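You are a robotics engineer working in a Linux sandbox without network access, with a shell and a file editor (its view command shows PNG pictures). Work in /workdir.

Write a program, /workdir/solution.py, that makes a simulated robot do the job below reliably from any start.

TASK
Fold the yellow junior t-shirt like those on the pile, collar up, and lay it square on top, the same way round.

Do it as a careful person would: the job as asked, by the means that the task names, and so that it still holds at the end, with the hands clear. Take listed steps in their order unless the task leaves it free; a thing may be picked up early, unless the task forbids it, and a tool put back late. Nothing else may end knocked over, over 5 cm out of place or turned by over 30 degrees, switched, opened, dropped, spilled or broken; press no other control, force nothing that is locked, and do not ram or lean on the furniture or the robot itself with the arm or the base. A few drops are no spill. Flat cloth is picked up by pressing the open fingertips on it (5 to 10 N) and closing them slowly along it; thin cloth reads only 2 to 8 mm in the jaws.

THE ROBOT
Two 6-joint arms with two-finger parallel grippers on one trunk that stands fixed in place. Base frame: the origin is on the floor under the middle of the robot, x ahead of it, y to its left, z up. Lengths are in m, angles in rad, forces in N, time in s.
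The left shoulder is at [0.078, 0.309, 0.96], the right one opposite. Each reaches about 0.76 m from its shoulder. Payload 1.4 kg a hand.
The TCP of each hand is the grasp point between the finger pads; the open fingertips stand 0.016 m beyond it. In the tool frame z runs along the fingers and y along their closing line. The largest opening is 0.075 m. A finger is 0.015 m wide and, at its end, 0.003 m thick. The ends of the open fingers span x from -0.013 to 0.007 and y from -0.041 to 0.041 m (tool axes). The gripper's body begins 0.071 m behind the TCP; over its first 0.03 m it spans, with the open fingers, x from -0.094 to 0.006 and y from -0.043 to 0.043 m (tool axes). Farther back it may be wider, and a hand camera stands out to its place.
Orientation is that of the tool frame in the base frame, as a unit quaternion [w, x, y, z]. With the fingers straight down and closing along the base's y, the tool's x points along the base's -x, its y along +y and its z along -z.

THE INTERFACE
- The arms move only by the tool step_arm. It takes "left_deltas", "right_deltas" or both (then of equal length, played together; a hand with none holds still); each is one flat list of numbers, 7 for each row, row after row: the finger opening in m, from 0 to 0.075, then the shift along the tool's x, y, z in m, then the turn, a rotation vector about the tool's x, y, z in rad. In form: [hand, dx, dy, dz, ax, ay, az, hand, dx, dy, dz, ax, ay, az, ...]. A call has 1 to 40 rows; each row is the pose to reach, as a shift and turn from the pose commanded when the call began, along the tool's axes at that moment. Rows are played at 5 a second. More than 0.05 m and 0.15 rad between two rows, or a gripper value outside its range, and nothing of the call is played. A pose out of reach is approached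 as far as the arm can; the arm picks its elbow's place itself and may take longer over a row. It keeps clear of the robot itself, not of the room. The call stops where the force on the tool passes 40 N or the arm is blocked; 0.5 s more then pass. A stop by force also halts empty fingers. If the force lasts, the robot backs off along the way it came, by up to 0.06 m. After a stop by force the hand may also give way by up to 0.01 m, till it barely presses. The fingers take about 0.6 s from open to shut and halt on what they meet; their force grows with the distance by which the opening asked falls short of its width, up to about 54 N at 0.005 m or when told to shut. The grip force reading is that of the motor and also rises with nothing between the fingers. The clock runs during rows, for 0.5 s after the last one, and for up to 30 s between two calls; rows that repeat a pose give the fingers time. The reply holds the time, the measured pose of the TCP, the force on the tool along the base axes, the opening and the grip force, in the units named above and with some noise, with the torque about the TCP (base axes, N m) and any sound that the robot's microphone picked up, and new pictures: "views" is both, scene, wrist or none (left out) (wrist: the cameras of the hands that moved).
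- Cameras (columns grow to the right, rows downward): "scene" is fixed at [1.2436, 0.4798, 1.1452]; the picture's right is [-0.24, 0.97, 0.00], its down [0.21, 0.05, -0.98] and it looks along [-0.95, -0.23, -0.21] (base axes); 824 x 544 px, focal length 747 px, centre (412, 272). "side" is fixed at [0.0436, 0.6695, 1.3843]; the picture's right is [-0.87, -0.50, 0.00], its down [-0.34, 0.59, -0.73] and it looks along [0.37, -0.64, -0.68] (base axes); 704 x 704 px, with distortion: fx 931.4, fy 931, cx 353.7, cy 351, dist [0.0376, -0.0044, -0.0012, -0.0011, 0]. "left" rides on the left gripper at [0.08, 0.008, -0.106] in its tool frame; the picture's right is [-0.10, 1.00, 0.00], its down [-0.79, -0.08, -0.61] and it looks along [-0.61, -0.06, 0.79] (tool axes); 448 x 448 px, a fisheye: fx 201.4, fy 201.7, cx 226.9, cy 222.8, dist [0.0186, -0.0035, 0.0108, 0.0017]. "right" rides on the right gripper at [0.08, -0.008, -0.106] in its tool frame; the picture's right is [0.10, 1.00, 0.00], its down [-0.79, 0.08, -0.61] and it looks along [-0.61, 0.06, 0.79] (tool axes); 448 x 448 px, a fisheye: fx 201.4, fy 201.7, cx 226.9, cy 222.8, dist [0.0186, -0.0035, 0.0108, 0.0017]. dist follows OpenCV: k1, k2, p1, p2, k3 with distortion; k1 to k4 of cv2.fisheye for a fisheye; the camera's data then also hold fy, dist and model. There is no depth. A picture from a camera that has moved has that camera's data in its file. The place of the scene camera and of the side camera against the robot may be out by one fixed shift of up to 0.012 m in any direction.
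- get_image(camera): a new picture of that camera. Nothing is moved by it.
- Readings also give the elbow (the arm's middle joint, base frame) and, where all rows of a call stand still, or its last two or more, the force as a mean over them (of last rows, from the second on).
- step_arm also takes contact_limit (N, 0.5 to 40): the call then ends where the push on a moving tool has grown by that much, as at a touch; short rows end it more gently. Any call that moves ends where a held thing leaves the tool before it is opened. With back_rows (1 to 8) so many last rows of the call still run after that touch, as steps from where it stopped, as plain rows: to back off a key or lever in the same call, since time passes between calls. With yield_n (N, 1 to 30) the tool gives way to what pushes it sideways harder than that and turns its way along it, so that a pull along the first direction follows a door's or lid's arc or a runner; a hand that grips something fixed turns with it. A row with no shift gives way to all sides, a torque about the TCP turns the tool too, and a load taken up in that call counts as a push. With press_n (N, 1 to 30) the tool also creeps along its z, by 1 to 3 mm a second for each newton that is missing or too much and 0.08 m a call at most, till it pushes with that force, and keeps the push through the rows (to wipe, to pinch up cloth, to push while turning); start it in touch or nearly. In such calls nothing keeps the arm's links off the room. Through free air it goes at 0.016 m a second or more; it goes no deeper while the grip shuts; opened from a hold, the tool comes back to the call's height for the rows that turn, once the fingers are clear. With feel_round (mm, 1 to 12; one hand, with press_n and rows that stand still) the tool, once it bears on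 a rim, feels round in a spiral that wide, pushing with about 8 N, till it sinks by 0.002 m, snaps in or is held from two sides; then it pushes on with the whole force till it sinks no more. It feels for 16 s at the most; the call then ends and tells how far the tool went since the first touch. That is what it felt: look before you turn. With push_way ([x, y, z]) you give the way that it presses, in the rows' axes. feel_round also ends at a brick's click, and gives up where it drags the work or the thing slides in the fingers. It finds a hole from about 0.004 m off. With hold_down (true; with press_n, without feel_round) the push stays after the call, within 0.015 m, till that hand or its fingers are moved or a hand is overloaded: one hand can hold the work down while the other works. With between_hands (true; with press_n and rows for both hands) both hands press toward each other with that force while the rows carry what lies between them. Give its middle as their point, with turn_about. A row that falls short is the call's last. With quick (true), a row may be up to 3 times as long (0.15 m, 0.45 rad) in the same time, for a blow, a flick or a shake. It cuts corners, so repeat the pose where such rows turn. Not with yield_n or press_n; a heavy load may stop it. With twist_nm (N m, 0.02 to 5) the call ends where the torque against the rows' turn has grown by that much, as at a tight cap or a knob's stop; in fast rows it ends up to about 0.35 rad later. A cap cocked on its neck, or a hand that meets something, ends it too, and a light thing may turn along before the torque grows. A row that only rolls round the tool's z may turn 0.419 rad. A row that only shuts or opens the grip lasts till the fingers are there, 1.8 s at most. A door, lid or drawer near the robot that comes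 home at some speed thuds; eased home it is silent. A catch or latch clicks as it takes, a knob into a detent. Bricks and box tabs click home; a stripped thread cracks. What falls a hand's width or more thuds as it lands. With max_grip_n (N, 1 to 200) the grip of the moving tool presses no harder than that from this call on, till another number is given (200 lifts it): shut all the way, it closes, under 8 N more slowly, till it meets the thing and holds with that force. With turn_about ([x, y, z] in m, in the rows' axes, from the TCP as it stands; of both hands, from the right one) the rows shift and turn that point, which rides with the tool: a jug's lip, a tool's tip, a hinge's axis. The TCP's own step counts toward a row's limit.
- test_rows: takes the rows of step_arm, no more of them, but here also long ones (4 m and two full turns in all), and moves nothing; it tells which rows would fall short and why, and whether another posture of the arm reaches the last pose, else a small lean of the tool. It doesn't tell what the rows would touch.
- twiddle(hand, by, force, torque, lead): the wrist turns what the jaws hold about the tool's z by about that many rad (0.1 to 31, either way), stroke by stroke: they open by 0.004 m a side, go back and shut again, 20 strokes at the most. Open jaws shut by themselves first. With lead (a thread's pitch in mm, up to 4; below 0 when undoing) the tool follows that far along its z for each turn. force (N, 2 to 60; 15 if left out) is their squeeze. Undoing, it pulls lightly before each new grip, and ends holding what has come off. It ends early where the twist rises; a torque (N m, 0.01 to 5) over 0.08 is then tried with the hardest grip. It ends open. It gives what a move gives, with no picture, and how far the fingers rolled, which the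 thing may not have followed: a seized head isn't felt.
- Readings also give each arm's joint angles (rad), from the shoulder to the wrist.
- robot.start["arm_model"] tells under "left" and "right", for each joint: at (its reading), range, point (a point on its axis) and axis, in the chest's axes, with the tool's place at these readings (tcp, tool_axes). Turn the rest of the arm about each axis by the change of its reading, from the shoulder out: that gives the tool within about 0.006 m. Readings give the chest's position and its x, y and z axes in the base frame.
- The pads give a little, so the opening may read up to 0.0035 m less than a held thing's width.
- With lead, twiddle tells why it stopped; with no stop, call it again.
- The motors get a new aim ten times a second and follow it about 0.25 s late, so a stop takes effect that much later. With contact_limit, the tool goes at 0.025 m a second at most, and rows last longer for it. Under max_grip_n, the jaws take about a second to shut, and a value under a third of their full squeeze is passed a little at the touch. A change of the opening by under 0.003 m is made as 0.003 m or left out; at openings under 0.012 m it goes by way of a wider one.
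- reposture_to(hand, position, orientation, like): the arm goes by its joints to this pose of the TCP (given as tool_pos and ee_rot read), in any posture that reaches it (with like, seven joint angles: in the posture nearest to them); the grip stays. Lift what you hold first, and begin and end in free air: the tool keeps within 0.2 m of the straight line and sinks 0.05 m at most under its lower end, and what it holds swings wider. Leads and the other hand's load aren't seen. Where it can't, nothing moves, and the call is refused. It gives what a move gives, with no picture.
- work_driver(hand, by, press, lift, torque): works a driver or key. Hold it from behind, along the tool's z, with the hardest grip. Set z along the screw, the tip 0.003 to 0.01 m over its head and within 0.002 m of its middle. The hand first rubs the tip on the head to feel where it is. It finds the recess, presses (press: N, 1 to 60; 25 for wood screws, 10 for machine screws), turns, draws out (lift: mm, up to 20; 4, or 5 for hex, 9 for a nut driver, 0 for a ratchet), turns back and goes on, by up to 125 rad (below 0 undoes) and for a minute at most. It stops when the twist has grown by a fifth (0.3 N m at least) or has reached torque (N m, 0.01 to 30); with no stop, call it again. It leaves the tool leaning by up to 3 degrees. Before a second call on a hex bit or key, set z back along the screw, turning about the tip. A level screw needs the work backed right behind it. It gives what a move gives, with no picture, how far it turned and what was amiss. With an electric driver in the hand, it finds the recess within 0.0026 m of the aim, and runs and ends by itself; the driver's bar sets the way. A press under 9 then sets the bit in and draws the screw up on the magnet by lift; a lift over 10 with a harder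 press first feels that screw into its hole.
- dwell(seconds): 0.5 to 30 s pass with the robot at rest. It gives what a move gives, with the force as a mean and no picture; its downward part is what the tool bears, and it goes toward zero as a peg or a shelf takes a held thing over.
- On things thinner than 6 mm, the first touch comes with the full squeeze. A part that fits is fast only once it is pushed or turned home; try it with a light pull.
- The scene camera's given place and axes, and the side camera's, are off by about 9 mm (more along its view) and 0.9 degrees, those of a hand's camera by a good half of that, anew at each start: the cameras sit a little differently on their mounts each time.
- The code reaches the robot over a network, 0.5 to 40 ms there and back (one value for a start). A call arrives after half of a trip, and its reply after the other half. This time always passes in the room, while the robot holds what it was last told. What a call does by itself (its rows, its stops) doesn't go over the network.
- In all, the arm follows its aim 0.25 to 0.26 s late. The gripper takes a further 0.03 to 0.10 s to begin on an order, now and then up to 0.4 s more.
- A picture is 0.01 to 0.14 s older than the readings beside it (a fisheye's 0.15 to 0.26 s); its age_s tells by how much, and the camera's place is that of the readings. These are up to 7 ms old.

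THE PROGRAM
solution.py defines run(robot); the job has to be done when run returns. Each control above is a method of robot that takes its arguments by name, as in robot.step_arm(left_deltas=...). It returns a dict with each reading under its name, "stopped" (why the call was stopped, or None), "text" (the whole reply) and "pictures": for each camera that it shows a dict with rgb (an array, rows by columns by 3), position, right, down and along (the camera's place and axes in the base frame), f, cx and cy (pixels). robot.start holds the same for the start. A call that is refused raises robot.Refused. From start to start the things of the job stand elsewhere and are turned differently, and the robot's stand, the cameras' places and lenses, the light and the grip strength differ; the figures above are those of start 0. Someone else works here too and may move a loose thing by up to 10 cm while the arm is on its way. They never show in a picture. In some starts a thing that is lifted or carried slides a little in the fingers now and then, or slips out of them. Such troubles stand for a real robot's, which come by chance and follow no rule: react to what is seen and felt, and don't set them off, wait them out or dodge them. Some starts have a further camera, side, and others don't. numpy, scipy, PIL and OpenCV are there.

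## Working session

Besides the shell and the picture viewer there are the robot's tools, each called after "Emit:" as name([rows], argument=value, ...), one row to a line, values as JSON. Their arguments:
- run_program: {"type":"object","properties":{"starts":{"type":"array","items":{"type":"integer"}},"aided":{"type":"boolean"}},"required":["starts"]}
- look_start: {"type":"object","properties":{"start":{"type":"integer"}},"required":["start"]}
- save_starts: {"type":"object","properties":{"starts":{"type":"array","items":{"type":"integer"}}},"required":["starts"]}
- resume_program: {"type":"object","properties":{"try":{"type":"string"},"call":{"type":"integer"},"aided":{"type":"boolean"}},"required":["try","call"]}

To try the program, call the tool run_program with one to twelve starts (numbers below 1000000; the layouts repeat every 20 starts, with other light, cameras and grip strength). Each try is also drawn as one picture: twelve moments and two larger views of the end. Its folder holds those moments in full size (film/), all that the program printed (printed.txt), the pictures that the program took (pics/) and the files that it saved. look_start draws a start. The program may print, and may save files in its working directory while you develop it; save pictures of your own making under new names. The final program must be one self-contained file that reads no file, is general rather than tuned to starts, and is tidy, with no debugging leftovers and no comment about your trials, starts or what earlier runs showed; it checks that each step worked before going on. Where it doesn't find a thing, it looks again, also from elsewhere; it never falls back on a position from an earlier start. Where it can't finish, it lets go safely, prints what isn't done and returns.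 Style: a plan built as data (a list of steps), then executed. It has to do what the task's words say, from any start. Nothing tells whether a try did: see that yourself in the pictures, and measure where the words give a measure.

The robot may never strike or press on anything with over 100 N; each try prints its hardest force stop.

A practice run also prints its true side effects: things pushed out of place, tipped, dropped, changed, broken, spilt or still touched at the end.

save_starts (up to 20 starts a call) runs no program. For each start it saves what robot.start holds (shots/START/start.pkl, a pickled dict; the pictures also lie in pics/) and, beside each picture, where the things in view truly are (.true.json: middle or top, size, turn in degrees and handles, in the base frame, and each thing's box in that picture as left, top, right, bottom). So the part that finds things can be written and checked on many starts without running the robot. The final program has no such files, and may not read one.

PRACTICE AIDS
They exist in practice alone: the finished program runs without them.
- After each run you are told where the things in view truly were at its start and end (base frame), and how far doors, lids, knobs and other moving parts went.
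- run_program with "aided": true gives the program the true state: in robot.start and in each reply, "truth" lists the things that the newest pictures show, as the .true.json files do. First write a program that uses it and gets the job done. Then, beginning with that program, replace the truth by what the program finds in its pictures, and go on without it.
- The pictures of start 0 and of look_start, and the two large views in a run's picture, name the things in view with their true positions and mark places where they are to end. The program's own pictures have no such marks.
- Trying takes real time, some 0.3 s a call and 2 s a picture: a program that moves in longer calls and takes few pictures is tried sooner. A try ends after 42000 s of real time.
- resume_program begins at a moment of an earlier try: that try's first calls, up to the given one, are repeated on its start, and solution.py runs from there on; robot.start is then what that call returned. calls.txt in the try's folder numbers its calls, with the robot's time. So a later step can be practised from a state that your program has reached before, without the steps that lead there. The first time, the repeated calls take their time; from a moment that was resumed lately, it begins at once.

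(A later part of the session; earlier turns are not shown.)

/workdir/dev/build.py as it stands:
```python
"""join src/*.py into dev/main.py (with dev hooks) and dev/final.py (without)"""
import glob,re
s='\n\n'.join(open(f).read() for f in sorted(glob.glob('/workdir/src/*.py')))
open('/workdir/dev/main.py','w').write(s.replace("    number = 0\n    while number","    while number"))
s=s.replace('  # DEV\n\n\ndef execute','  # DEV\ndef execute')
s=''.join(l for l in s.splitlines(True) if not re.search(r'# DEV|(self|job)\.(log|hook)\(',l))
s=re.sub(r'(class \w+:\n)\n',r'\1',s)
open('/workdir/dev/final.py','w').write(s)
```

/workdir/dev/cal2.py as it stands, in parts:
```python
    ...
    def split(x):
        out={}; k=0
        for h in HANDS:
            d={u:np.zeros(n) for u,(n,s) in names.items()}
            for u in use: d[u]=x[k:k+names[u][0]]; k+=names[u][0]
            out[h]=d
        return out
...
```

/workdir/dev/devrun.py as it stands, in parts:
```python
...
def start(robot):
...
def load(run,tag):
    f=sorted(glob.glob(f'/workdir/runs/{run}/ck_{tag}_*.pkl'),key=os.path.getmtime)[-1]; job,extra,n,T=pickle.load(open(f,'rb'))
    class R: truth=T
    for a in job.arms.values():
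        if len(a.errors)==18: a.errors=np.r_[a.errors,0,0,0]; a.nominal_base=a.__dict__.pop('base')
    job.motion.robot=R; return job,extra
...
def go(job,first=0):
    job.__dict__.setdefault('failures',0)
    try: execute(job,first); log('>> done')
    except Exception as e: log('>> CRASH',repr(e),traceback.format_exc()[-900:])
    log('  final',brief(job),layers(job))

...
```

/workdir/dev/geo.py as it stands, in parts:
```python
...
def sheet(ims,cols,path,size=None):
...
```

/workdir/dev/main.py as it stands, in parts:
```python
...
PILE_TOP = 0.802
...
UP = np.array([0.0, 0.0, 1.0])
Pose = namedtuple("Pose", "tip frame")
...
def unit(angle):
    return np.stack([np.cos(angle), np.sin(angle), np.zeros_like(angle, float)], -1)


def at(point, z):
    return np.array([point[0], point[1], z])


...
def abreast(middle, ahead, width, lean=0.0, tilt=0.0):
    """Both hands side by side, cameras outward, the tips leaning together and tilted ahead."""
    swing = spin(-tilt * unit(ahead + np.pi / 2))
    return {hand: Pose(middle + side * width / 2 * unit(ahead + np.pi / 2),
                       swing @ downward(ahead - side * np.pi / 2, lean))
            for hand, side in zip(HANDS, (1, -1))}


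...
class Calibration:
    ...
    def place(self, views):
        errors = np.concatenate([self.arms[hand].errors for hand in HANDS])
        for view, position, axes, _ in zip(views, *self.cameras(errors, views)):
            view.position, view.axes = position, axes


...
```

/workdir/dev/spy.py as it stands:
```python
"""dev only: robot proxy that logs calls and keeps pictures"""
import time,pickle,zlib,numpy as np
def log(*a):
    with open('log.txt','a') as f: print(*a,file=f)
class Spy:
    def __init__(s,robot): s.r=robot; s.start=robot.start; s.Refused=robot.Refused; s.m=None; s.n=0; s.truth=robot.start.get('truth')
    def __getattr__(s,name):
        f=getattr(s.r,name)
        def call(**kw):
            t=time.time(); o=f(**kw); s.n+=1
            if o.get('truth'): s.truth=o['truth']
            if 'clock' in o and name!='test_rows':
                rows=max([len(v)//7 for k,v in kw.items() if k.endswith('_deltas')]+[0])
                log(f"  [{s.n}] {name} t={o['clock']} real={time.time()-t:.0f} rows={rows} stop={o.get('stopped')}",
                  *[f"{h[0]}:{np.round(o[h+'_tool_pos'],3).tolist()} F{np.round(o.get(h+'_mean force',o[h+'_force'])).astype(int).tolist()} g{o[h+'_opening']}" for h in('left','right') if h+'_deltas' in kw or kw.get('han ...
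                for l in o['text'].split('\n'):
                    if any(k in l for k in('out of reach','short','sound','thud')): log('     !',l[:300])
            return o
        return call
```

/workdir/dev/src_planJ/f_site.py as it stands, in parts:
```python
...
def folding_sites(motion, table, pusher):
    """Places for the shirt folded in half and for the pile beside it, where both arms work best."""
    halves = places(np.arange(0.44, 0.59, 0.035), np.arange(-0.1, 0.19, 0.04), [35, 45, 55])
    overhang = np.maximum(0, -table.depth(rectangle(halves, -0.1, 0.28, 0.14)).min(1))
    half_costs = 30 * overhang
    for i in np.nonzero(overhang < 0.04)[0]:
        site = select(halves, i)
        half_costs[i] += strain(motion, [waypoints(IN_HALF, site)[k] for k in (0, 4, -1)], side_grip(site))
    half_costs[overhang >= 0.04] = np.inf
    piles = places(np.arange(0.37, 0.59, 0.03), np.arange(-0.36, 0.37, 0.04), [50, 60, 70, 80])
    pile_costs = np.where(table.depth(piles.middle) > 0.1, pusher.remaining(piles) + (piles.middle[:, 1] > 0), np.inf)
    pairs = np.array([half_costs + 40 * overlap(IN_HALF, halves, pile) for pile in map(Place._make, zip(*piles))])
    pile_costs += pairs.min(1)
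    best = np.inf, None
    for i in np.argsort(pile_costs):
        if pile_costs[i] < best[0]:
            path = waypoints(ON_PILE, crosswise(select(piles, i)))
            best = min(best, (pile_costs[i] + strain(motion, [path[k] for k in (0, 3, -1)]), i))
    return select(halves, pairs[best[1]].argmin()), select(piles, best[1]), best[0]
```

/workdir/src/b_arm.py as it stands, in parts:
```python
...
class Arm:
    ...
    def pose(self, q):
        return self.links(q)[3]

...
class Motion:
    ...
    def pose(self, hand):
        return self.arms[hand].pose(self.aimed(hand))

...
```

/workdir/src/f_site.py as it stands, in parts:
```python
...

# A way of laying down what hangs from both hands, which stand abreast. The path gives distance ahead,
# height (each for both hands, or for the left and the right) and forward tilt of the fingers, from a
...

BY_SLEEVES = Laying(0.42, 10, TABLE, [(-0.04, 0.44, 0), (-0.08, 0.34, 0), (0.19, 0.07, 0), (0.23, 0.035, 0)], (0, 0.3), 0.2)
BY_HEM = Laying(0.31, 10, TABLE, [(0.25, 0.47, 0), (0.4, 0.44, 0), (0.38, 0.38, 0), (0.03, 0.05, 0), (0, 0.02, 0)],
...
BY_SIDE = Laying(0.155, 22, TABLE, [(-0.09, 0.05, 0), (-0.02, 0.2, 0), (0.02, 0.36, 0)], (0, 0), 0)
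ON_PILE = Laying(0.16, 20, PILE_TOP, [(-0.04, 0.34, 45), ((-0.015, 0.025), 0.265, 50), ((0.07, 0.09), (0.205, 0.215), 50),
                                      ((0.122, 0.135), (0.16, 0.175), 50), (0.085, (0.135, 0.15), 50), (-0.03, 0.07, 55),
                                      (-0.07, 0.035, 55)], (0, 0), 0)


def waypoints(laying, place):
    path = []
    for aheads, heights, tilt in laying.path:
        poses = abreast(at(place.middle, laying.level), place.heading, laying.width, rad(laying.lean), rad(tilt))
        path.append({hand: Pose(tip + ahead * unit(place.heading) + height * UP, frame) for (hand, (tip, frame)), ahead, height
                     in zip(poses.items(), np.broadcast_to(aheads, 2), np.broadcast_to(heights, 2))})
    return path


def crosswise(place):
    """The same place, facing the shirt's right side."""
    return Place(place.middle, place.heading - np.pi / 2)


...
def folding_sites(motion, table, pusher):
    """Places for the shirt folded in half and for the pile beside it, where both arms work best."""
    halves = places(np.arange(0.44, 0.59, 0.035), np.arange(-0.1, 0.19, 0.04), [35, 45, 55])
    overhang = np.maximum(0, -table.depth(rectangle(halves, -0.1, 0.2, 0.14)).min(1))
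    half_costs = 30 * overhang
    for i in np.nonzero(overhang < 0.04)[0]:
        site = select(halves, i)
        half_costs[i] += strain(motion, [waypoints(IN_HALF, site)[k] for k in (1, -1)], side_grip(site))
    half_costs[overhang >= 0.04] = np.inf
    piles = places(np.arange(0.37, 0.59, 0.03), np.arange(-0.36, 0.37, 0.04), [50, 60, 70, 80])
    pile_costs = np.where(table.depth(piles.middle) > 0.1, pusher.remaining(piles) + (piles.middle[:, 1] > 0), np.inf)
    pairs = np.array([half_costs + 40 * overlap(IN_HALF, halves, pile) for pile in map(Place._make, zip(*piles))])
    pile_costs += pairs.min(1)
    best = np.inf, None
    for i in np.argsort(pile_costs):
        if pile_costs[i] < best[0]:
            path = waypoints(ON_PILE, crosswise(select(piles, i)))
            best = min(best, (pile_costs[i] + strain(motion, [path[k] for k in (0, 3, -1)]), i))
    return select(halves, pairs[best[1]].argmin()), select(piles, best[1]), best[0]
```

```bash
cd /workdir; cat dev/ed.py; python3 - <<'E'
import sys; sys.path.insert(0,'dev')
s=open('src/f_site.py').read()
a=s.index('# A way of laying'); b=s.index('BY_SLEEVES =')
s=s[:a]+'''# A way of laying down what hangs from both hands, which stand abreast, from a place on that level;
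# the last two fields give the area covered.
Laying = namedtuple("Laying", "width lean level path extent half_width")
# A stop on its path. Distance ahead and height are for both hands, or for the left and the right.
Stop = namedtuple("Stop", "ahead height tilt aside", defaults=(0, 0))

'''+s[b:]
a=s.index('ON_PILE = '); b=s.index('def crosswise')
s=s[:a]+'''ON_PILE = Laying(0.16, 20, PILE_TOP, [
    (-0.05, 0.33, 45, 0.005), (-0.05, (0.29, 0.26), 45, 0.01), ((-0.01, -0.02), (0.25, 0.218), 50, 0.015),
    ((0.06, 0.07), (0.205, 0.192), 50, 0.015), ((0.114, 0.162), (0.162, 0.172), 50, 0.015),
    ((0.082, 0.105), 0.135, 50, 0.01), (0.03, 0.1, 52), (-0.03, 0.07, 55), (-0.07, 0.035, 55)], (0, 0), 0)


def waypoints(laying, place):
    path = []
    for stop in (Stop(*entry) for entry in laying.path):
        middle = at(place.middle, laying.level) + stop.aside * unit(place.heading + np.pi / 2)
        poses = abreast(middle, place.heading, laying.width, rad(laying.lean), rad(stop.tilt))
        path.append({hand: Pose(tip + ahead * unit(place.heading) + height * UP, frame) for (hand, (tip, frame)), ahead, height
                     in zip(poses.items(), np.broadcast_to(stop.ahead, 2), np.broadcast_to(stop.height, 2))})
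    return path


'''+s[b:]
s=s.replace("for k in (0, 3, -1)]","for k in (0, 4, -1)]")
open('src/f_site.py','w').write(s)
E
python3 dev/build.py; cat > solution.py <<'E'
import sys; sys.path.insert(0,'/workdir/dev')
from devrun import *
def run(robot):
    job,_=start(robot); go(job)
E
cd dev; timeout 550 python3 t_plan.py 1 2 3 5 7 8 9 10 11 12 13 14 15 16 17 18 19
```

```text
def sub(p,*pairs):
    p='/workdir/src/'+p; s=open(p).read()
    for a,b in zip(pairs[::2],pairs[1::2]):
        assert s.count(a)==1,(p,a,s.count(a))
        s=s.replace(a,b)
    open(p,'w').write(s)
def between(p,a,b,new):
    p='/workdir/src/'+p; s=open(p).read(); assert s.count(a)==1,(a,s.count(a)); i=s.index(a); j=s.index(b,i+1) if b else len(s)
    open(p,'w').write(s[:i]+new+s[j:])
1 pile (0.47 -0.47 7) S1 (0.34 0.16 -14) S2 (0.28 0.08 0) A (0.51 0.02 55) B (0.43 -0.32 80) cost 0.99 3+1s
    out r1:0.06 r1:0.10 r0:0.04 r2:0.05 left 0.012 0 | back r2:0.06 r3:0.08 r3:0.02 left 0.012 0
2 pile (0.44 -0.32 -24) S1 (0.34 0.12 -14) S2 (0.28 0.16 0) A (0.47 0.10 55) B (0.43 -0.24 50) cost 1.10 3+1s
    out r1:0.06 r3:0.03 r1:0.04 left 0.005 5 | back r3:0.05 r1:0.04 r3:0.06 left 0.003 2
3 pile (0.51 -0.53 -12) S1 (0.37 0.04 0) S2 (0.28 0.08 0) A (0.51 -0.02 55) B (0.43 -0.36 80) cost 1.10 2+1s
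    out r1:0.10 r1:0.06 r1:0.10 r1:0.08 r3:0.03 l2:0.07 l2:0.07 left 0.002 1 | back r0:0.02 r3:0.07 r3:0.10 r3:0.04 left 0.011 1
5 pile (0.47 -0.35 12) S1 (0.34 0.16 -14) S2 (0.28 0.12 0) A (0.51 0.06 45) B (0.43 -0.28 50) cost 0.74 3+1s
    out r1:0.08 left 0.008 4 | back l3:0.08 left 0.000 0
7 pile (0.56 -0.33 -13) S1 (0.37 0.04 0) S2 (0.28 0.08 0) A (0.51 0.02 45) B (0.43 -0.36 80) cost 0.95 2+1s
    out r1:0.10 r1:0.10 l3:0.02 l2:0.10 r2:0.06 l2:0.06 left 0.003 1 | back r0:0.10 r3:0.04 r0:0.02 r3:0.02 r1:0.02 r0:0.03 left 0.004 1
8 pile (0.55 -0.47 -25) S1 (0.37 0.00 0) S2 (0.28 0.08 0) A (0.51 0.02 55) B (0.43 -0.32 70) cost 0.99 2+1s
    out r1:0.07 r1:0.10 r1:0.10 r1:0.07 l2:0.10 r2:0.10 left 0.007 2 | back r3:0.07 r3:0.08 r0:0.06 left 0.010 5
9 pile (0.39 -0.27 13) S1 (0.34 0.16 -14) S2 (0.28 0.16 0) A (0.51 0.06 55) B (0.40 -0.24 59) cost 1.11 3+1s
    out r3:0.04 r1:0.04 r0:0.04 left 0.003 1 | back r1:0.04 l3:0.05 left 0.007 1
10 pile (0.43 -0.31 -2) S1 (0.34 0.16 -14) S2 (0.28 0.16 0) A (0.47 0.10 55) B (0.43 -0.24 50) cost 1.07 3+1s
    out r1:0.06 r0:0.02 left 0.008 6 | back r1:0.02 l3:0.08 left 0.011 0
11 pile (0.54 -0.44 31) S1 (0.34 0.12 -14) S2 (0.28 0.08 0) A (0.51 0.06 55) B (0.46 -0.32 80) cost 0.79 3+1s
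    out r0:0.10 r0:0.10 r0:0.10 r0:0.05 r0:0.06 l2:0.10 l2:0.10 l2:0.06 left 0.004 1 | back r2:0.06 l3:0.02 r3:0.10 left 0.008 1
12 pile (0.48 -0.48 4) S1 (0.34 0.16 -14) S2 (0.28 0.08 0) A (0.51 0.02 45) B (0.43 -0.36 80) cost 1.05 3+1s
    out r1:0.06 r1:0.10 r0:0.03 l2:0.06 left 0.005 1 | back r2:0.05 r3:0.08 r3:0.02 left 0.016 1
13 pile (0.50 -0.15 -14) S1 (0.37 0.20 0) S2 (0.28 0.28 -14) A (0.51 0.02 55) B (0.43 -0.32 80) cost 1.00 2+1s
    out l3:0.04 r1:0.05 l3:0.04 l2:0.07 l2:0.10 left 0.006 1 | back r0:0.10 r1:0.07 r1:0.03 r0:0.02 left 0.001 0
14 pile (0.29 -0.42 13) S1 (0.34 0.16 -14) S2 (0.28 0.08 0) A (0.51 0.02 55) B (0.40 -0.32 80) cost 1.01 3+1s
    out r3:0.10 r3:0.03 r1:0.10 r1:0.10 r1:0.07 l3:0.08 r2:0.03 r0:0.06 left 0.003 0 | back r2:0.07 r2:0.10 r1:0.02 left 0.001 0
15 pile (0.39 -0.39 32) S1 (0.34 0.16 -14) S2 (0.28 0.08 0) A (0.51 -0.02 55) B (0.40 -0.32 59) cost 1.13 3+1s
    out r1:0.03 r0:0.04 left 0.011 3 | back r2:0.04 l3:0.03 left 0.001 0
16 pile (0.48 -0.34 -4) S1 (0.34 0.12 -14) S2 (0.28 0.16 0) A (0.47 0.10 55) B (0.43 -0.24 50) cost 0.84 3+1s
    out r1:0.10 r1:0.02 left 0.014 2 | back r3:0.10 r3:0.02 left 0.002 0
17 pile (0.47 -0.22 14) S1 (0.34 0.20 -14) S2 (0.28 0.16 0) A (0.47 0.06 55) B (0.43 -0.28 59) cost 0.85 3+1s
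    out r1:0.04 l3:0.04 l2:0.08 left 0.002 2 | back r0:0.05 r1:0.03 left 0.011 2
18 pile (0.64 -0.13 71) S1 (0.34 0.24 0) S2 (0.28 0.24 0) A (0.44 0.18 35) B (0.58 -0.20 80) cost 1.07 2+1s
    out l2:0.05 r0:0.06 r0:0.05 l2:0.08 l2:0.05 left 0.009 0 | back r3:0.03 r0:0.07 left 0.004 1
19 pile (0.45 -0.47 -28) S1 (0.34 0.16 -14) S2 (0.28 0.12 0) A (0.51 0.06 45) B (0.43 -0.28 50) cost 1.09 2+1s
    out r1:0.10 r1:0.10 left 0.012 2 | back r3:0.10 r3:0.10 left 0.000 0
```

Emit:
run_program(starts=[141,142,143,145,147,148,149,151,152,154], aided=true)

```text
start 141: the program ran to its end; ended at 402 s after 133 calls; force stops 0; side effects: none; picture: runs/080_start141/film.png
truly, at the start (base frame, m): yellow junior t-shirt middle [0.387, -0.19, 0.77], its own corners (two of the hem, then the upper outer ends) [[0.351, -0.183, 0.742], [0.386, -0.215, 0.742], [0.403, -0.28, 0.741], [0.408, -0.097, 0.741]], the middle of its top edge [0.452, -0.192, 0.741], 21% lying open; folded yellow t-shirt middle [0.47, -0.466, 0.792], turned -83.0 degrees; folded yellow t-shirt middle [0.471, -0.461, 0.771], turned -82.0 degrees; folded yellow t-shirt middle [0.478, -0.468, 0.75], turned -85.0 degrees
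truly, at the end (base frame, m): yellow junior t-shirt middle [0.464, -0.467, 0.814], its own corners (two of the hem, then the upper outer ends) [[0.484, -0.408, 0.807], [0.546, -0.503, 0.806], [0.508, -0.472, 0.81], [0.501, -0.452, 0.815]], the middle of its top edge [0.585, -0.463, 0.797], 33% lying open; folded yellow t-shirt middle [0.465, -0.476, 0.792], turned -89.0 degrees; folded yellow t-shirt middle [0.466, -0.474, 0.771], turned -87.0 degrees; folded yellow t-shirt middle [0.466, -0.473, 0.75], turned -87.0 degrees; junior price sign middle [0.85, -0.62, 0.805], turned -90.0 degrees
Could not fold its sides under and lay it on the pile: a hand got too little cloth
The shirt lies folded on the pile.

start 142: the program ran to its end; ended at 333 s after 116 calls; force stops 0; side effects: none; picture: runs/080_start142/film.png
truly, at the start (base frame, m): yellow junior t-shirt middle [0.389, 0.029, 0.77], its own corners (two of the hem, then the upper outer ends) [[0.353, 0.024, 0.742], [0.397, 0.006, 0.742], [0.436, -0.049, 0.741], [0.376, 0.124, 0.741]], the middle of its top edge [0.451, 0.051, 0.741], 20% lying open; folded yellow t-shirt middle [0.436, -0.319, 0.792], turned -114.0 degrees; folded yellow t-shirt middle [0.433, -0.317, 0.771], turned -113.0 degrees; folded yellow t-shirt middle [0.436, -0.323, 0.75], turned -115.0 degrees
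truly, at the end (base frame, m): yellow junior t-shirt middle [0.452, -0.323, 0.815], its own corners (two of the hem, then the upper outer ends) [[0.542, -0.314, 0.808], [0.513, -0.369, 0.809], [0.488, -0.315, 0.803], [0.48, -0.373, 0.818]], the middle of its top edge [0.567, -0.363, 0.802], 31% lying open; folded yellow t-shirt middle [0.456, -0.323, 0.792], turned -109.0 degrees; folded yellow t-shirt middle [0.454, -0.325, 0.771], turned -108.0 degrees; folded yellow t-shirt middle [0.458, -0.327, 0.75], turned -106.0 degrees
The shirt lies folded on the pile.

start 143: the program ran to its end; ended at 467 s after 159 calls; force stops 2, the hardest at 40 N; side effects: none; picture: runs/080_start143/film.png
truly, at the start (base frame, m): yellow junior t-shirt middle [0.59, -0.16, 0.77], its own corners (two of the hem, then the upper outer ends) [[0.555, -0.171, 0.742], [0.601, -0.181, 0.742], [0.648, -0.231, 0.741], [0.563, -0.068, 0.741]], the middle of its top edge [0.648, -0.13, 0.741], 21% lying open; folded yellow t-shirt middle [0.514, -0.533, 0.792], turned -102.0 degrees; folded yellow t-shirt middle [0.512, -0.54, 0.771], turned -101.0 degrees; folded yellow t-shirt middle [0.517, -0.545, 0.75], turned -103.0 degrees
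truly, at the end (base frame, m): yellow junior t-shirt middle [0.492, -0.534, 0.814], its own corners (two of the hem, then the upper outer ends) [[0.594, -0.543, 0.804], [0.566, -0.595, 0.804], [0.544, -0.544, 0.803], [0.479, -0.578, 0.813]], the middle of its top edge [0.599, -0.557, 0.806], 29% lying open; folded yellow t-shirt middle [0.492, -0.534, 0.792], turned -112.0 degrees; folded yellow t-shirt middle [0.49, -0.533, 0.771], turned -111.0 degrees; folded yellow t-shirt middle [0.491, -0.529, 0.75], turned -111.0 degrees
Could not slide the pile back to its place: a move ended early (stopped in row 6 (right hand): the force on the tool passed its limit at 40 N (the readings are from after the stop); the commanded pose is now the measured one)
Could not slide the pile back to its place: a move ended early (stopped in row 6 (right hand): the force on the tool passed its limit at 40 N (the readings are from after the stop); the commanded pose is now the measured one)
The shirt lies folded on the pile.

start 145: the program ran to its end; ended at 279 s after 90 calls; force stops 0; side effects: none; picture: runs/080_start145/film.png
truly, at the start (base frame, m): yellow junior t-shirt middle [0.426, -0.106, 0.77], its own corners (two of the hem, then the upper outer ends) [[0.39, -0.107, 0.742], [0.432, -0.129, 0.742], [0.464, -0.189, 0.741], [0.423, -0.01, 0.741]], the middle of its top edge [0.49, -0.091, 0.741], 21% lying open; folded yellow t-shirt middle [0.467, -0.351, 0.792], turned -78.0 degrees; folded yellow t-shirt middle [0.467, -0.347, 0.771], turned -77.0 degrees; folded yellow t-shirt middle [0.475, -0.35, 0.75], turned -80.0 degrees
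truly, at the end (base frame, m): yellow junior t-shirt middle [0.456, -0.355, 0.815], its own corners (two of the hem, then the upper outer ends) [[0.513, -0.307, 0.818], [0.506, -0.376, 0.814], [0.48, -0.343, 0.803], [0.501, -0.359, 0.82]], the middle of its top edge [0.58, -0.341, 0.791], 32% lying open; folded yellow t-shirt middle [0.459, -0.358, 0.792], turned -82.0 degrees; folded yellow t-shirt middle [0.459, -0.352, 0.771], turned -81.0 degrees; folded yellow t-shirt middle [0.464, -0.351, 0.75], turned -80.0 degrees
The shirt lies folded on the pile.

start 147: the program ran to its end; ended at 418 s after 139 calls; force stops 0; side effects: none; picture: runs/080_start147/film.png
truly, at the start (base frame, m): yellow junior t-shirt middle [0.558, 0.028, 0.77], its own corners (two of the hem, then the upper outer ends) [[0.527, 0.009, 0.742], [0.574, 0.01, 0.742], [0.632, -0.026, 0.741], [0.509, 0.11, 0.741]], the middle of its top edge [0.606, 0.072, 0.741], 20% lying open; folded yellow t-shirt middle [0.557, -0.33, 0.792], turned -103.0 degrees; folded yellow t-shirt middle [0.555, -0.336, 0.771], turned -102.0 degrees
truly, at the end (base frame, m): yellow junior t-shirt middle [0.59, -0.315, 0.82], its own corners (two of the hem, then the upper outer ends) [[0.64, -0.286, 0.812], [0.674, -0.36, 0.807], [0.632, -0.32, 0.803], [0.636, -0.275, 0.815]], the middle of its top edge [0.702, -0.317, 0.792], 29% lying open; folded yellow t-shirt middle [0.577, -0.32, 0.792], turned -92.0 degrees; folded yellow t-shirt middle [0.576, -0.321, 0.771], turned -92.0 degrees; folded yellow t-shirt middle [0.57, -0.321, 0.75], turned -94.0 degrees
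The shirt lies folded on the pile.

start 148: the program ran to its end; ended at 443 s after 152 calls; force stops 0; side effects: none; picture: runs/080_start148/film.png
truly, at the start (base frame, m): yellow junior t-shirt middle [0.572, -0.162, 0.77], its own corners (two of the hem, then the upper outer ends) [[0.536, -0.16, 0.742], [0.575, -0.186, 0.742], [0.602, -0.248, 0.741], [0.578, -0.066, 0.741]], the middle of its top edge [0.637, -0.153, 0.741], 21% lying open; folded yellow t-shirt middle [0.553, -0.465, 0.792], turned -115.0 degrees; folded yellow t-shirt middle [0.55, -0.461, 0.771], turned -114.0 degrees; folded yellow t-shirt middle [0.553, -0.468, 0.75], turned -117.0 degrees
truly, at the end (base frame, m): yellow junior t-shirt middle [0.569, -0.463, 0.814], its own corners (two of the hem, then the upper outer ends) [[0.653, -0.468, 0.804], [0.628, -0.546, 0.805], [0.622, -0.465, 0.806], [0.588, -0.511, 0.811]], the middle of its top edge [0.68, -0.505, 0.803], 31% lying open; folded yellow t-shirt middle [0.572, -0.462, 0.792], turned -116.0 degrees; folded yellow t-shirt middle [0.569, -0.457, 0.771], turned -116.0 degrees; folded yellow t-shirt middle [0.568, -0.456, 0.75], turned -112.0 degrees
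The shirt lies folded on the pile.

start 149: the program ran to its end; ended at 335 s after 111 calls; force stops 0; side effects: none; picture: runs/080_start149/film.png
truly, at the start (base frame, m): yellow junior t-shirt middle [0.399, -0.022, 0.77], its own corners (two of the hem, then the upper outer ends) [[0.367, -0.041, 0.742], [0.415, -0.041, 0.742], [0.471, -0.079, 0.741], [0.352, 0.061, 0.741]], the middle of its top edge [0.449, 0.019, 0.741], 21% lying open; folded yellow t-shirt middle [0.393, -0.268, 0.792], turned -77.0 degrees; folded yellow t-shirt middle [0.393, -0.265, 0.771], turned -76.0 degrees; folded yellow t-shirt middle [0.4, -0.268, 0.75], turned -78.0 degrees
truly, at the end (base frame, m): yellow junior t-shirt middle [0.393, -0.263, 0.817], its own corners (two of the hem, then the upper outer ends) [[0.433, -0.212, 0.816], [0.45, -0.271, 0.823], [0.417, -0.269, 0.81], [0.445, -0.208, 0.822]], the middle of its top edge [0.518, -0.251, 0.798], 32% lying open; folded yellow t-shirt middle [0.398, -0.266, 0.792], turned -78.0 degrees; folded yellow t-shirt middle [0.398, -0.262, 0.771], turned -77.0 degrees; folded yellow t-shirt middle [0.404, -0.263, 0.75], turned -77.0 degrees
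Could not fold its sides under and lay it on the pile: a hand got too little cloth
The shirt lies folded on the pile.

start 151: the program ran to its end; ended at 745 s after 273 calls; force stops 1, the hardest at 40 N; side effects: none; picture: runs/080_start151/film.png
truly, at the start (base frame, m): yellow junior t-shirt middle [0.518, -0.159, 0.77], its own corners (two of the hem, then the upper outer ends) [[0.483, -0.168, 0.742], [0.528, -0.18, 0.742], [0.573, -0.231, 0.741], [0.493, -0.066, 0.741]], the middle of its top edge [0.577, -0.13, 0.741], 21% lying open; folded yellow t-shirt middle [0.543, -0.444, 0.792], turned -59.0 degrees; folded yellow t-shirt middle [0.541, -0.449, 0.771], turned -58.0 degrees; folded yellow t-shirt middle [0.549, -0.45, 0.75], turned -61.0 degrees
truly, at the end (base frame, m): yellow junior t-shirt middle [0.55, -0.426, 0.816], its own corners (two of the hem, then the upper outer ends) [[0.597, -0.367, 0.807], [0.629, -0.402, 0.808], [0.57, -0.396, 0.803], [0.609, -0.419, 0.818]], the middle of its top edge [0.65, -0.367, 0.802], 29% lying open; folded yellow t-shirt middle [0.551, -0.426, 0.792], turned -58.0 degrees; folded yellow t-shirt middle [0.55, -0.429, 0.771], turned -58.0 degrees; folded yellow t-shirt middle [0.546, -0.429, 0.75], turned -56.0 degrees; junior price sign middle [0.95, -0.57, 0.805], turned -90.0 degrees
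Could not slide the pile back to its place: a move ended early (out of reach)
Could not slide the pile back to its place: a move ended early (stopped in row 5 (right hand): the force on the tool passed its limit at 40 N (the readings are from after the stop); the commanded pose is now the measured one)
The shirt lies folded on the pile.

start 152: the program ran to its end; ended at 419 s after 128 calls; force stops 0; side effects: none; picture: runs/080_start152/film.png
truly, at the start (base frame, m): yellow junior t-shirt middle [0.428, -0.197, 0.77], its own corners (two of the hem, then the upper outer ends) [[0.393, -0.207, 0.742], [0.438, -0.22, 0.742], [0.482, -0.271, 0.741], [0.405, -0.105, 0.741]], the middle of its top edge [0.487, -0.17, 0.741], 21% lying open; folded yellow t-shirt middle [0.477, -0.478, 0.792], turned -86.0 degrees; folded yellow t-shirt middle [0.478, -0.475, 0.771], turned -85.0 degrees; folded yellow t-shirt middle [0.484, -0.482, 0.75], turned -88.0 degrees
truly, at the end (base frame, m): yellow junior t-shirt middle [0.49, -0.477, 0.816], its own corners (two of the hem, then the upper outer ends) [[0.501, -0.429, 0.812], [0.564, -0.475, 0.816], [0.555, -0.5, 0.803], [0.511, -0.439, 0.815]], the middle of its top edge [0.61, -0.475, 0.801], 29% lying open; folded yellow t-shirt middle [0.495, -0.488, 0.792], turned -86.0 degrees; folded yellow t-shirt middle [0.496, -0.485, 0.771], turned -85.0 degrees; folded yellow t-shirt middle [0.496, -0.483, 0.75], turned -85.0 degrees
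Could not fold its sides under and lay it on the pile: a hand got too little cloth
The shirt lies folded on the pile.

start 154: the program ran to its end; ended at 380 s after 127 calls; force stops 0; side effects: none; picture: runs/080_start154/film.png
truly, at the start (base frame, m): yellow junior t-shirt middle [0.286, -0.206, 0.77], its own corners (two of the hem, then the upper outer ends) [[0.251, -0.215, 0.742], [0.297, -0.229, 0.742], [0.34, -0.281, 0.741], [0.265, -0.113, 0.741]], the middle of its top edge [0.346, -0.18, 0.741], 21% lying open; folded yellow t-shirt middle [0.291, -0.421, 0.792], turned -77.0 degrees; folded yellow t-shirt middle [0.29, -0.417, 0.771], turned -76.0 degrees; folded yellow t-shirt middle [0.298, -0.42, 0.75], turned -79.0 degrees
truly, at the end (base frame, m): yellow junior t-shirt middle [0.305, -0.439, 0.817], its own corners (two of the hem, then the upper outer ends) [[0.385, -0.369, 0.804], [0.388, -0.42, 0.807], [0.333, -0.445, 0.814], [0.327, -0.478, 0.826]], the middle of its top edge [0.418, -0.423, 0.801], 28% lying open; folded yellow t-shirt middle [0.299, -0.444, 0.792], turned -79.0 degrees; folded yellow t-shirt middle [0.303, -0.428, 0.771], turned -79.0 degrees; folded yellow t-shirt middle [0.302, -0.429, 0.75], turned -82.0 degrees
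The shirt lies folded on the pile.
```

```bash
cd /workdir; rm -f v/s.png; cd dev; python3 laid.py l 380 80
```

```text
080_start141 mid [-1, 9, 12] size None yaw None corners [[96, 121, 15], [-110, 102, -6], [-98, -70, 31], [110, -94, 10]] top 0.845
080_start142 mid [-4, -1, 13] size None yaw None corners [[110, 96, 6], [-99, 93, 26], [-107, -81, 26], [106, -99, 15]] top 0.844
080_start143 mid [0, 0, 13] size None yaw None corners [[102, 82, 16], [-101, 94, 24], [-102, -81, 22], [105, -101, 10]] top 0.836
080_start145 mid [-3, 3, 14] size None yaw None corners [[104, 102, 6], [-92, 92, 44], [-109, -82, 22], [119, -93, 12]] top 0.853
080_start147 mid [12, 5, 19] size None yaw None corners [[106, 96, 17], [-92, 90, 26], [-67, -82, 27], [117, -97, 6]] top 0.852
080_start148 mid [-1, -2, 12] size None yaw None corners [[102, 101, 15], [-100, 90, 31], [-101, -93, 19], [106, -104, 11]] top 0.847
080_start149 mid [-3, 4, 15] size None yaw None corners [[106, 96, 7], [-97, 89, 20], [-115, -88, 18], [101, -95, -5]] top 0.848
080_start151 mid [-1, 1, 15] size None yaw None corners [[107, 102, 1], [-107, 85, 19], [-105, -70, 29], [102, -96, 13]] top 0.841
080_start152 mid [-4, 11, 15] size None yaw None corners [[96, 87, 22], [-109, 99, 1], [-107, -61, 23], [111, -85, 7]] top 0.847
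080_start154 mid [7, 3, 15] size None yaw None corners [[102, 93, 9], [-93, 90, 30], [-103, -50, 18], [108, -94, 6]] top 0.844
```

View /workdir/v/s.png

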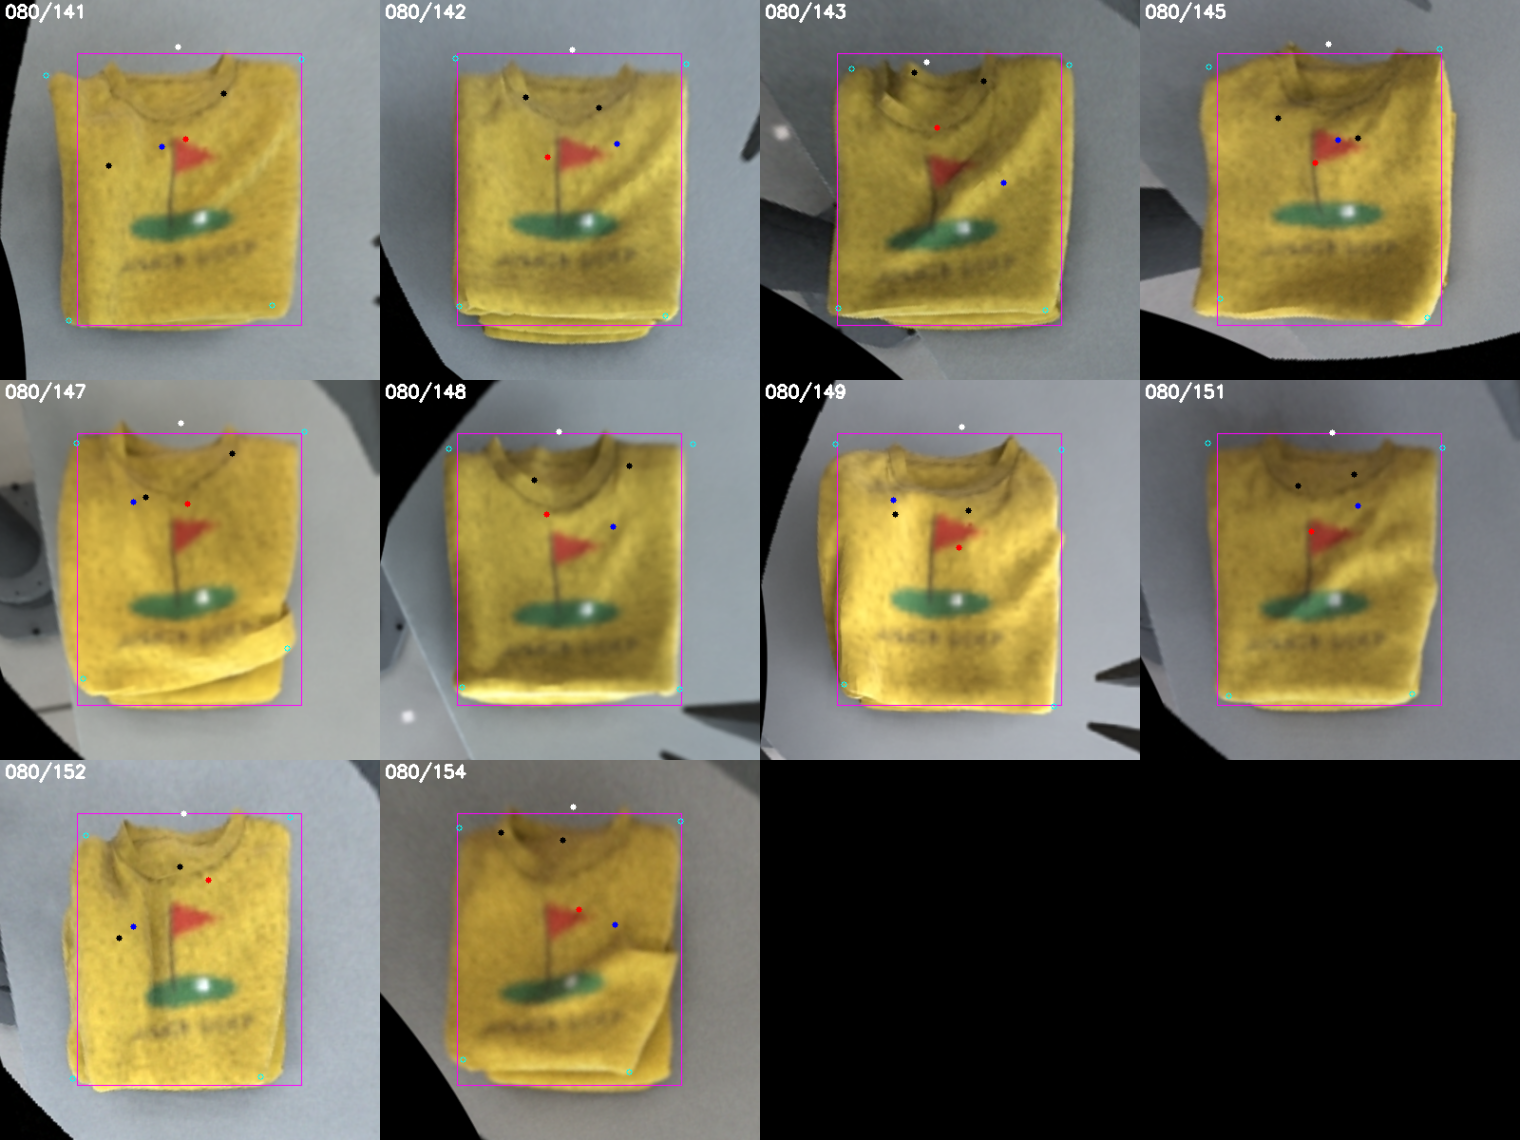

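```bash
cd /workdir; rm -f v/s.png; cd dev; python3 laid.py h 380 80; cd ..; for s in 141 142 143 145 147 148 149 151 152 154; do echo == $s; grep -E "SETBACK|half Place|took|take cost|top print" runs/080_start$s/log.txt | tail -n +7 | cut -c1-210; done
```

```text
== 141
   half Place(middle=array([0.512, 0.023, 0.   ]), heading=np.float64(1.0087538335975628)) -0.1281620842187392 0.10952734495744804 (np.float64(-0.1281620842187392), np.float64(0.10952734495744804)) 1.0
   take cost 0.00
   took [0.0037, 0.0058]
>> SETBACK Setback('a hand got too little cloth')
   half Place(middle=array([0.466, 0.028, 0.   ]), heading=np.float64(1.0919755454054243)) -0.13368696025126484 0.10950662117471142 (np.float64(-0.13368696025126484), np.float64(0.10950662117471142)) 0.99637618
   take cost 0.00
   took [0.0061, 0.0097]
   top print (array([-0.028, -0.01 ,  0.   ]), np.float64(-0.010824499640547103))
== 142
   half Place(middle=array([0.481, 0.106, 0.   ]), heading=np.float64(1.005741232017533)) -0.12957817595324947 0.1120221972319443 (np.float64(-0.12957817595324947), np.float64(0.1120221972319443)) 1.0
   take cost 0.02
   took [0.0065, 0.0062]
   top print (array([-0.024, -0.002,  0.   ]), np.float64(-0.010700965192232736))
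== 143
   half Place(middle=array([0.524, 0.038, 0.   ]), heading=np.float64(0.7856873677162354)) -0.11484006230841075 0.11125306390687008 (np.float64(-0.11485360156925335), np.float64(0.11125306390687008)) 1.0
   take cost 0.01
   took [0.0072, 0.0062]
   top print (array([-0.011, -0.005,  0.   ]), np.float64(-0.11798012151364912))
>> SETBACK Setback('a move ended early (stopped in row 6 (right hand): the force on the tool passed its limit at 40 N (the readings are from after the stop); the commanded pose is now the measured one)')
>> SETBACK Setback('a move ended early (stopped in row 6 (right hand): the force on the tool passed its limit at 40 N (the readings are from after the stop); the commanded pose is now the measured one)')
== 145
   half Place(middle=array([0.512, 0.073, 0.   ]), heading=np.float64(0.8406761949465992)) -0.13841345588989085 0.11129719892571353 (np.float64(-0.13841345588989085), np.float64(0.11129719892571353)) 1.0
   take cost 0.01
   took [0.0062, 0.006]
   top print (array([-0.031, -0.003,  0.   ]), np.float64(-0.03776045737898226))
== 147
   half Place(middle=array([0.508, 0.023, 0.   ]), heading=np.float64(0.988754131642579)) -0.1235094296393564 0.11163213854627518 (np.float64(-0.1235094296393564), np.float64(0.11163213854627518)) 1.0
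   take cost 0.01
   took [0.0064, 0.0058]
   top print (array([-0.023,  0.001,  0.   ]), np.float64(-0.12751038860772113))
== 148
   half Place(middle=array([0.514, 0.016, 0.   ]), heading=np.float64(1.0203439012437925)) -0.11937224435496036 0.11217864370966434 (np.float64(-0.12134028119054083), np.float64(0.11217864370966434)) 1.0
   take cost 0.01
   took [0.0065, 0.0065]
   top print (array([-0.016, -0.003,  0.   ]), np.float64(-0.10283300635055515))
== 149
   half Place(middle=array([0.506, 0.028, 0.   ]), heading=np.float64(1.0188193048814649)) -0.13492406345894126 0.10711690834096559 (np.float64(-0.13492406345894126), np.float64(0.10711690834096559)) 1.0
   take cost 0.00
   took [0.0036, 0.0064]
>> SETBACK Setback('a hand got too little cloth')
   half Place(middle=array([0.469, 0.032, 0.   ]), heading=np.float64(1.1032210570003498)) -0.13747422550352306 0.11177854544725836 (np.float64(-0.13747422550352306), np.float64(0.11177854544725836)) 0.99983119
   take cost 0.00
   took [0.006, 0.0096]
   top print (array([-0.028, -0.005,  0.   ]), np.float64(0.026216365556799737))
== 151
   half Place(middle=array([ 0.52 , -0.027,  0.   ]), heading=np.float64(1.0776181141847374)) -0.1183145555665015 0.11779735704033786 (np.float64(-0.12671854906011074), np.float64(0.11779735704033786)) 1.0
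   take cost 0.00
   took [0.0061, 0.0061]
   top print (array([-0.024, -0.002,  0.   ]), np.float64(0.005407612455577748))
>> SETBACK Setback('a move ended early (out of reach)')
>> SETBACK Setback('a move ended early (stopped in row 5 (right hand): the force on the tool passed its limit at 40 N (the readings are from after the stop); the commanded pose is now the measured one)')
== 152
   half Place(middle=array([0.469, 0.032, 0.   ]), heading=np.float64(0.8328849304651831)) -0.1256545370697237 0.10733261681510417 (np.float64(-0.1256545370697237), np.float64(0.10733261681510417)) 1.0
   take cost 0.01
   took [0.0045, 0.0065]
>> SETBACK Setback('a hand got too little cloth')
   half Place(middle=array([0.427, 0.032, 0.   ]), heading=np.float64(0.9550144897845958)) -0.12938495763847768 0.10773190732323662 (np.float64(-0.12938495763847768), np.float64(0.10773190732323662)) 0.99641191
   take cost 0.00
   took [0.0061, 0.0084]
   top print (array([-0.021, -0.003,  0.   ]), np.float64(-0.13646373539718937))
== 154
   half Place(middle=array([0.501, 0.02 , 0.   ]), heading=np.float64(0.9561442733296529)) -0.11663105066150384 0.11217290082602205 (np.float64(-0.11663105066150384), np.float64(0.11217290082602205)) 1.0
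   take cost 0.00
   took [0.0068, 0.0057]
   top print (array([-0.019, -0.002,  0.   ]), np.float64(-0.036155551214867465))
```

View /workdir/v/s.png

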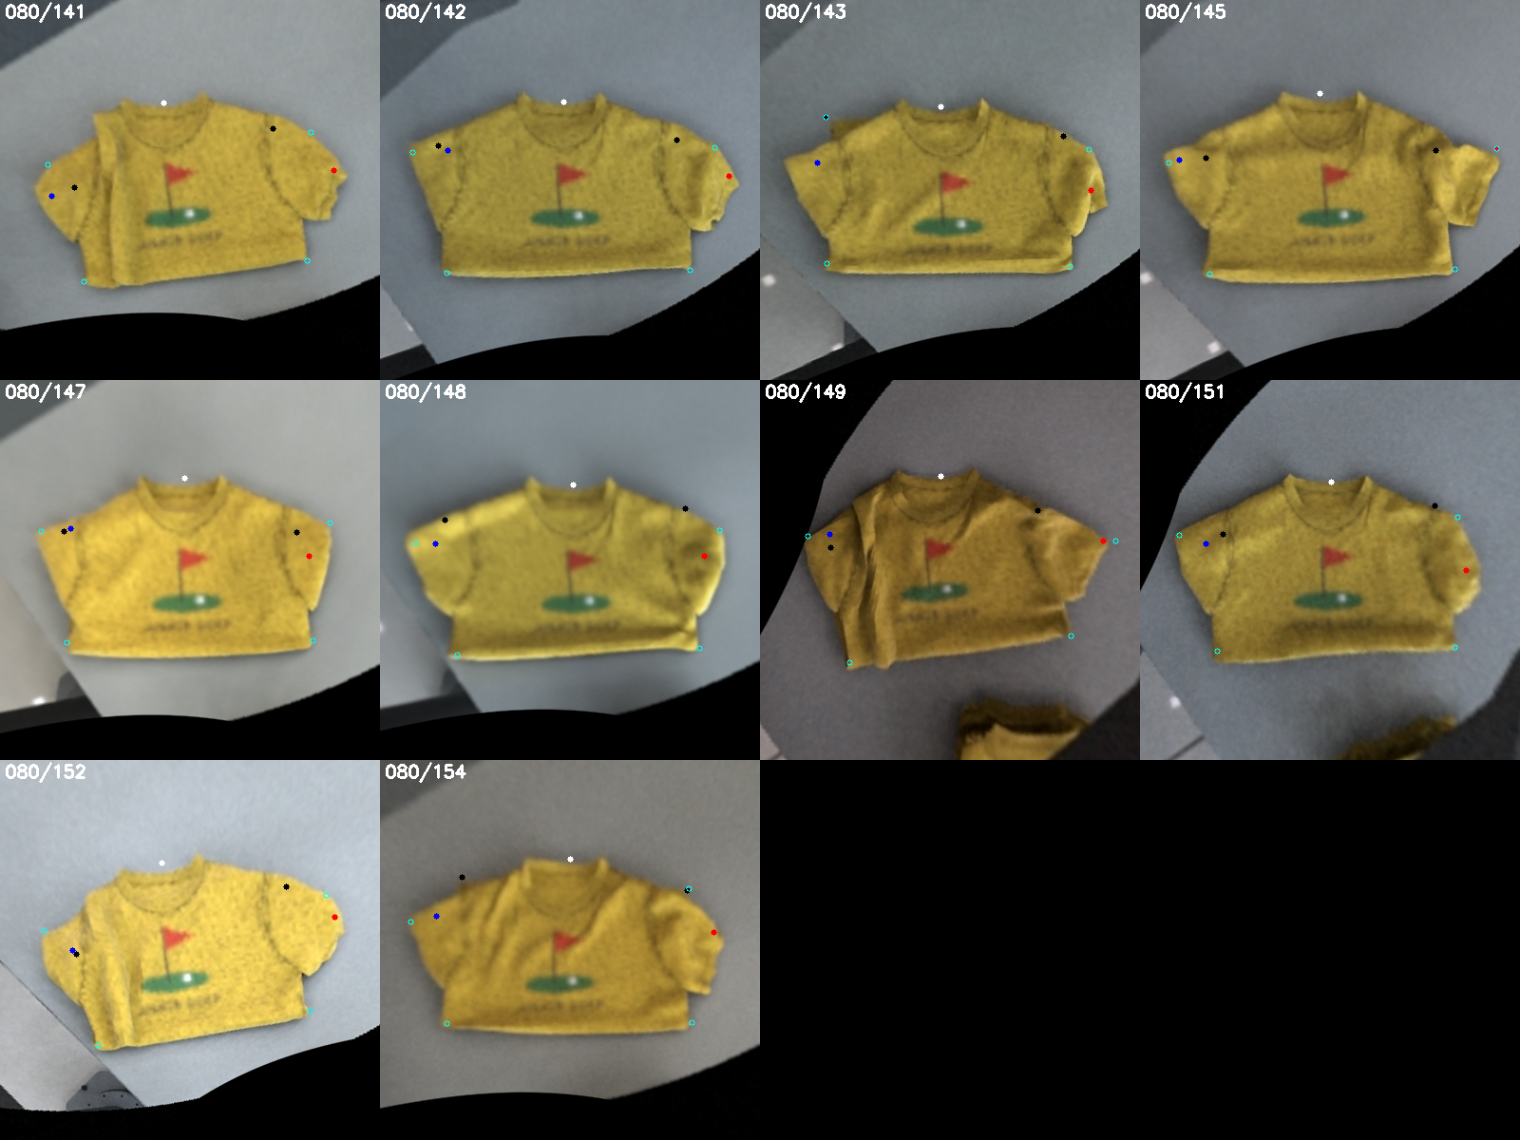

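```bash
cd /workdir; cat dev/film.py; ls runs/080_start147/pics | grep scene; grep -n "CK" runs/080_start147/log.txt runs/080_start154/log.txt; cat runs/080_start147/pics/$(ls runs/080_start147/pics | grep 'scene.json' | tail -1) | head -c 600
```

```text
#!/usr/bin/env python3
"""film.py size RUN..: scene pictures of a filmed lay and the top view"""
from devrun import *
from geo import sheet,Image
from laid import top,rel
import json
ims=[]
for r in sys.argv[2:]:
  d=glob.glob(f'/workdir/runs/{int(r):03d}_start*')[0]; job,_=load(os.path.basename(d),'laid'); sh,pl=truth(job)
  for f in sorted(glob.glob(d+'/pics/*scene.png'))[-7:]:
    c=json.load(open(f[:-4]+'.json')); v=at(pl.middle+.03*unit(pl.heading-np.pi/2),.87)-c['position']; z=v@c['along']; px=(c['cx']+c['f']*(v@c['right'])/z,c['cy']+c['f']*(v@c['down'])/z); n=int(c['f']*.36/z)
    ims.append(cv2.resize(cv2.getRectSubPix(np.array(Image.open(f).convert('RGB')),(n,n),px),(400,400),interpolation=cv2.INTER_CUBIC))
  v=min(job.calibration.views[-4:],key=lambda v:length(at(v.position-job.middle,0))); im,px=top(v,pl,.825,.16)
  cv2.polylines(im,[np.array([px(p) for p in pile_points(pl)[[0,2,8,6]]])],True,(255,0,255),1); cv2.putText(im,r,(5,18),0,.6,(255,255,255),2); ims.append(im)
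  print(r,'mid',rel(sh['centre'],pl),'corners',[rel(p,pl) for p in sh['corners']],'top',sh['top_z'])
sheet(ims,4,'/workdir/v/s.png',int(sys.argv[1]))
000_scene.json
000_scene.png
033_scene.json
033_scene.png
051_scene.json
051_scene.png
125_scene.json
125_scene.png
142_scene.json
142_scene.png
runs/080_start147/log.txt:15:== CK heap call 11 t=49.4
runs/080_start147/log.txt:36:== CK hang2 call 23 t=71.8
runs/080_start147/log.txt:45:== CK hem call 29 t=88.0
runs/080_start147/log.txt:56:== CK hang4 call 36 t=102.7
runs/080_start147/log.txt:139:== CK print call 87 t=251.4
runs/080_start147/log.txt:153:== CK hang6 call 95 t=268.2
runs/080_start147/log.txt:164:== CK print call 103 t=299.8
runs/080_start147/log.txt:173:== CK hang8 call 109 t=319.5
runs/080_start147/log.txt:182:== CK laid call 115 t=338.9
runs/080_start154/log.txt:15:== CK heap call 11 t=50.4
runs/080_start154/log.txt:29:== CK hang2 call 20 t=70.5
runs/080_start154/log.txt:38:== CK hem call 26 t=91.3
runs/080_start154/log.txt:52:== CK hang4 call 35 t=114.1
runs/080_start154/log.txt:125:== CK print call 80 t=253.5
runs/080_start154/log.txt:140:== CK hang6 call 89 t=270.2
runs/080_start154/log.txt:151:== CK print call 97 t=298.0
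runs/080_start154/log.txt:160:== CK hang8 call 103 t=317.5
runs/080_start154/log.txt:169:== CK laid call 109 t=336.5
{"position": [0.9373, -0.2973, 1.1141], "right": [0.4925, 0.8703, 0.0], "down": [0.2573, -0.1456, -0.9553], "along": [-0.8314, 0.4705, -0.2956], "f": 706.4, "cx": 412.0, "cy": 272.0, "age_s": 0.021}
```

```bash
cd /workdir; cat > dev/hang.py <<'E'
#!/usr/bin/env python3
"""hang.py size RUN [index]: scene picture of the last (or index-th) hang"""
from devrun import *
from geo import sheet,Image
import json
ims=[]; k=int(sys.argv[3]) if len(sys.argv)>3 else -1
for d in sorted(glob.glob(f'/workdir/runs/{int(sys.argv[2]):03d}_start*')):
    cks=sorted(glob.glob(d+'/ck_hang*.pkl'),key=os.path.getmtime); job,_,n,_=pickle.load(open(cks[k],'rb')); m=job.motion
    calls=[l for l in open(d+'/log.txt') if 'CK hang' in l or 'SETBACK' in l]
    idx=[i for i,l in enumerate(calls) if 'CK hang' in l][k]
    f=sorted(glob.glob(d+'/pics/*scene.png'))[1:][idx]
    c=json.load(open(f[:-4]+'.json')); v=(m.pose('left').tip+m.pose('right').tip)/2-.11*UP-c['position']; z=v@c['along']; px=(c['cx']+c['f']*(v@c['right'])/z,c['cy']+c['f']*(v@c['down'])/z); n=int(c['f']*.42/z)
    im=cv2.resize(cv2.getRectSubPix(np.array(Image.open(f).convert('RGB')),(n,n),px),(400,400),interpolation=cv2.INTER_CUBIC)
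    cv2.putText(im,d.split('start')[1],(5,18),0,.6,(255,0,0),2); ims.append(im)
sheet(ims,4,'/workdir/v/s.png',int(sys.argv[1]))
E
rm -f v/s.png; cd dev; python3 hang.py 380 80
```

```text
(no output)
```

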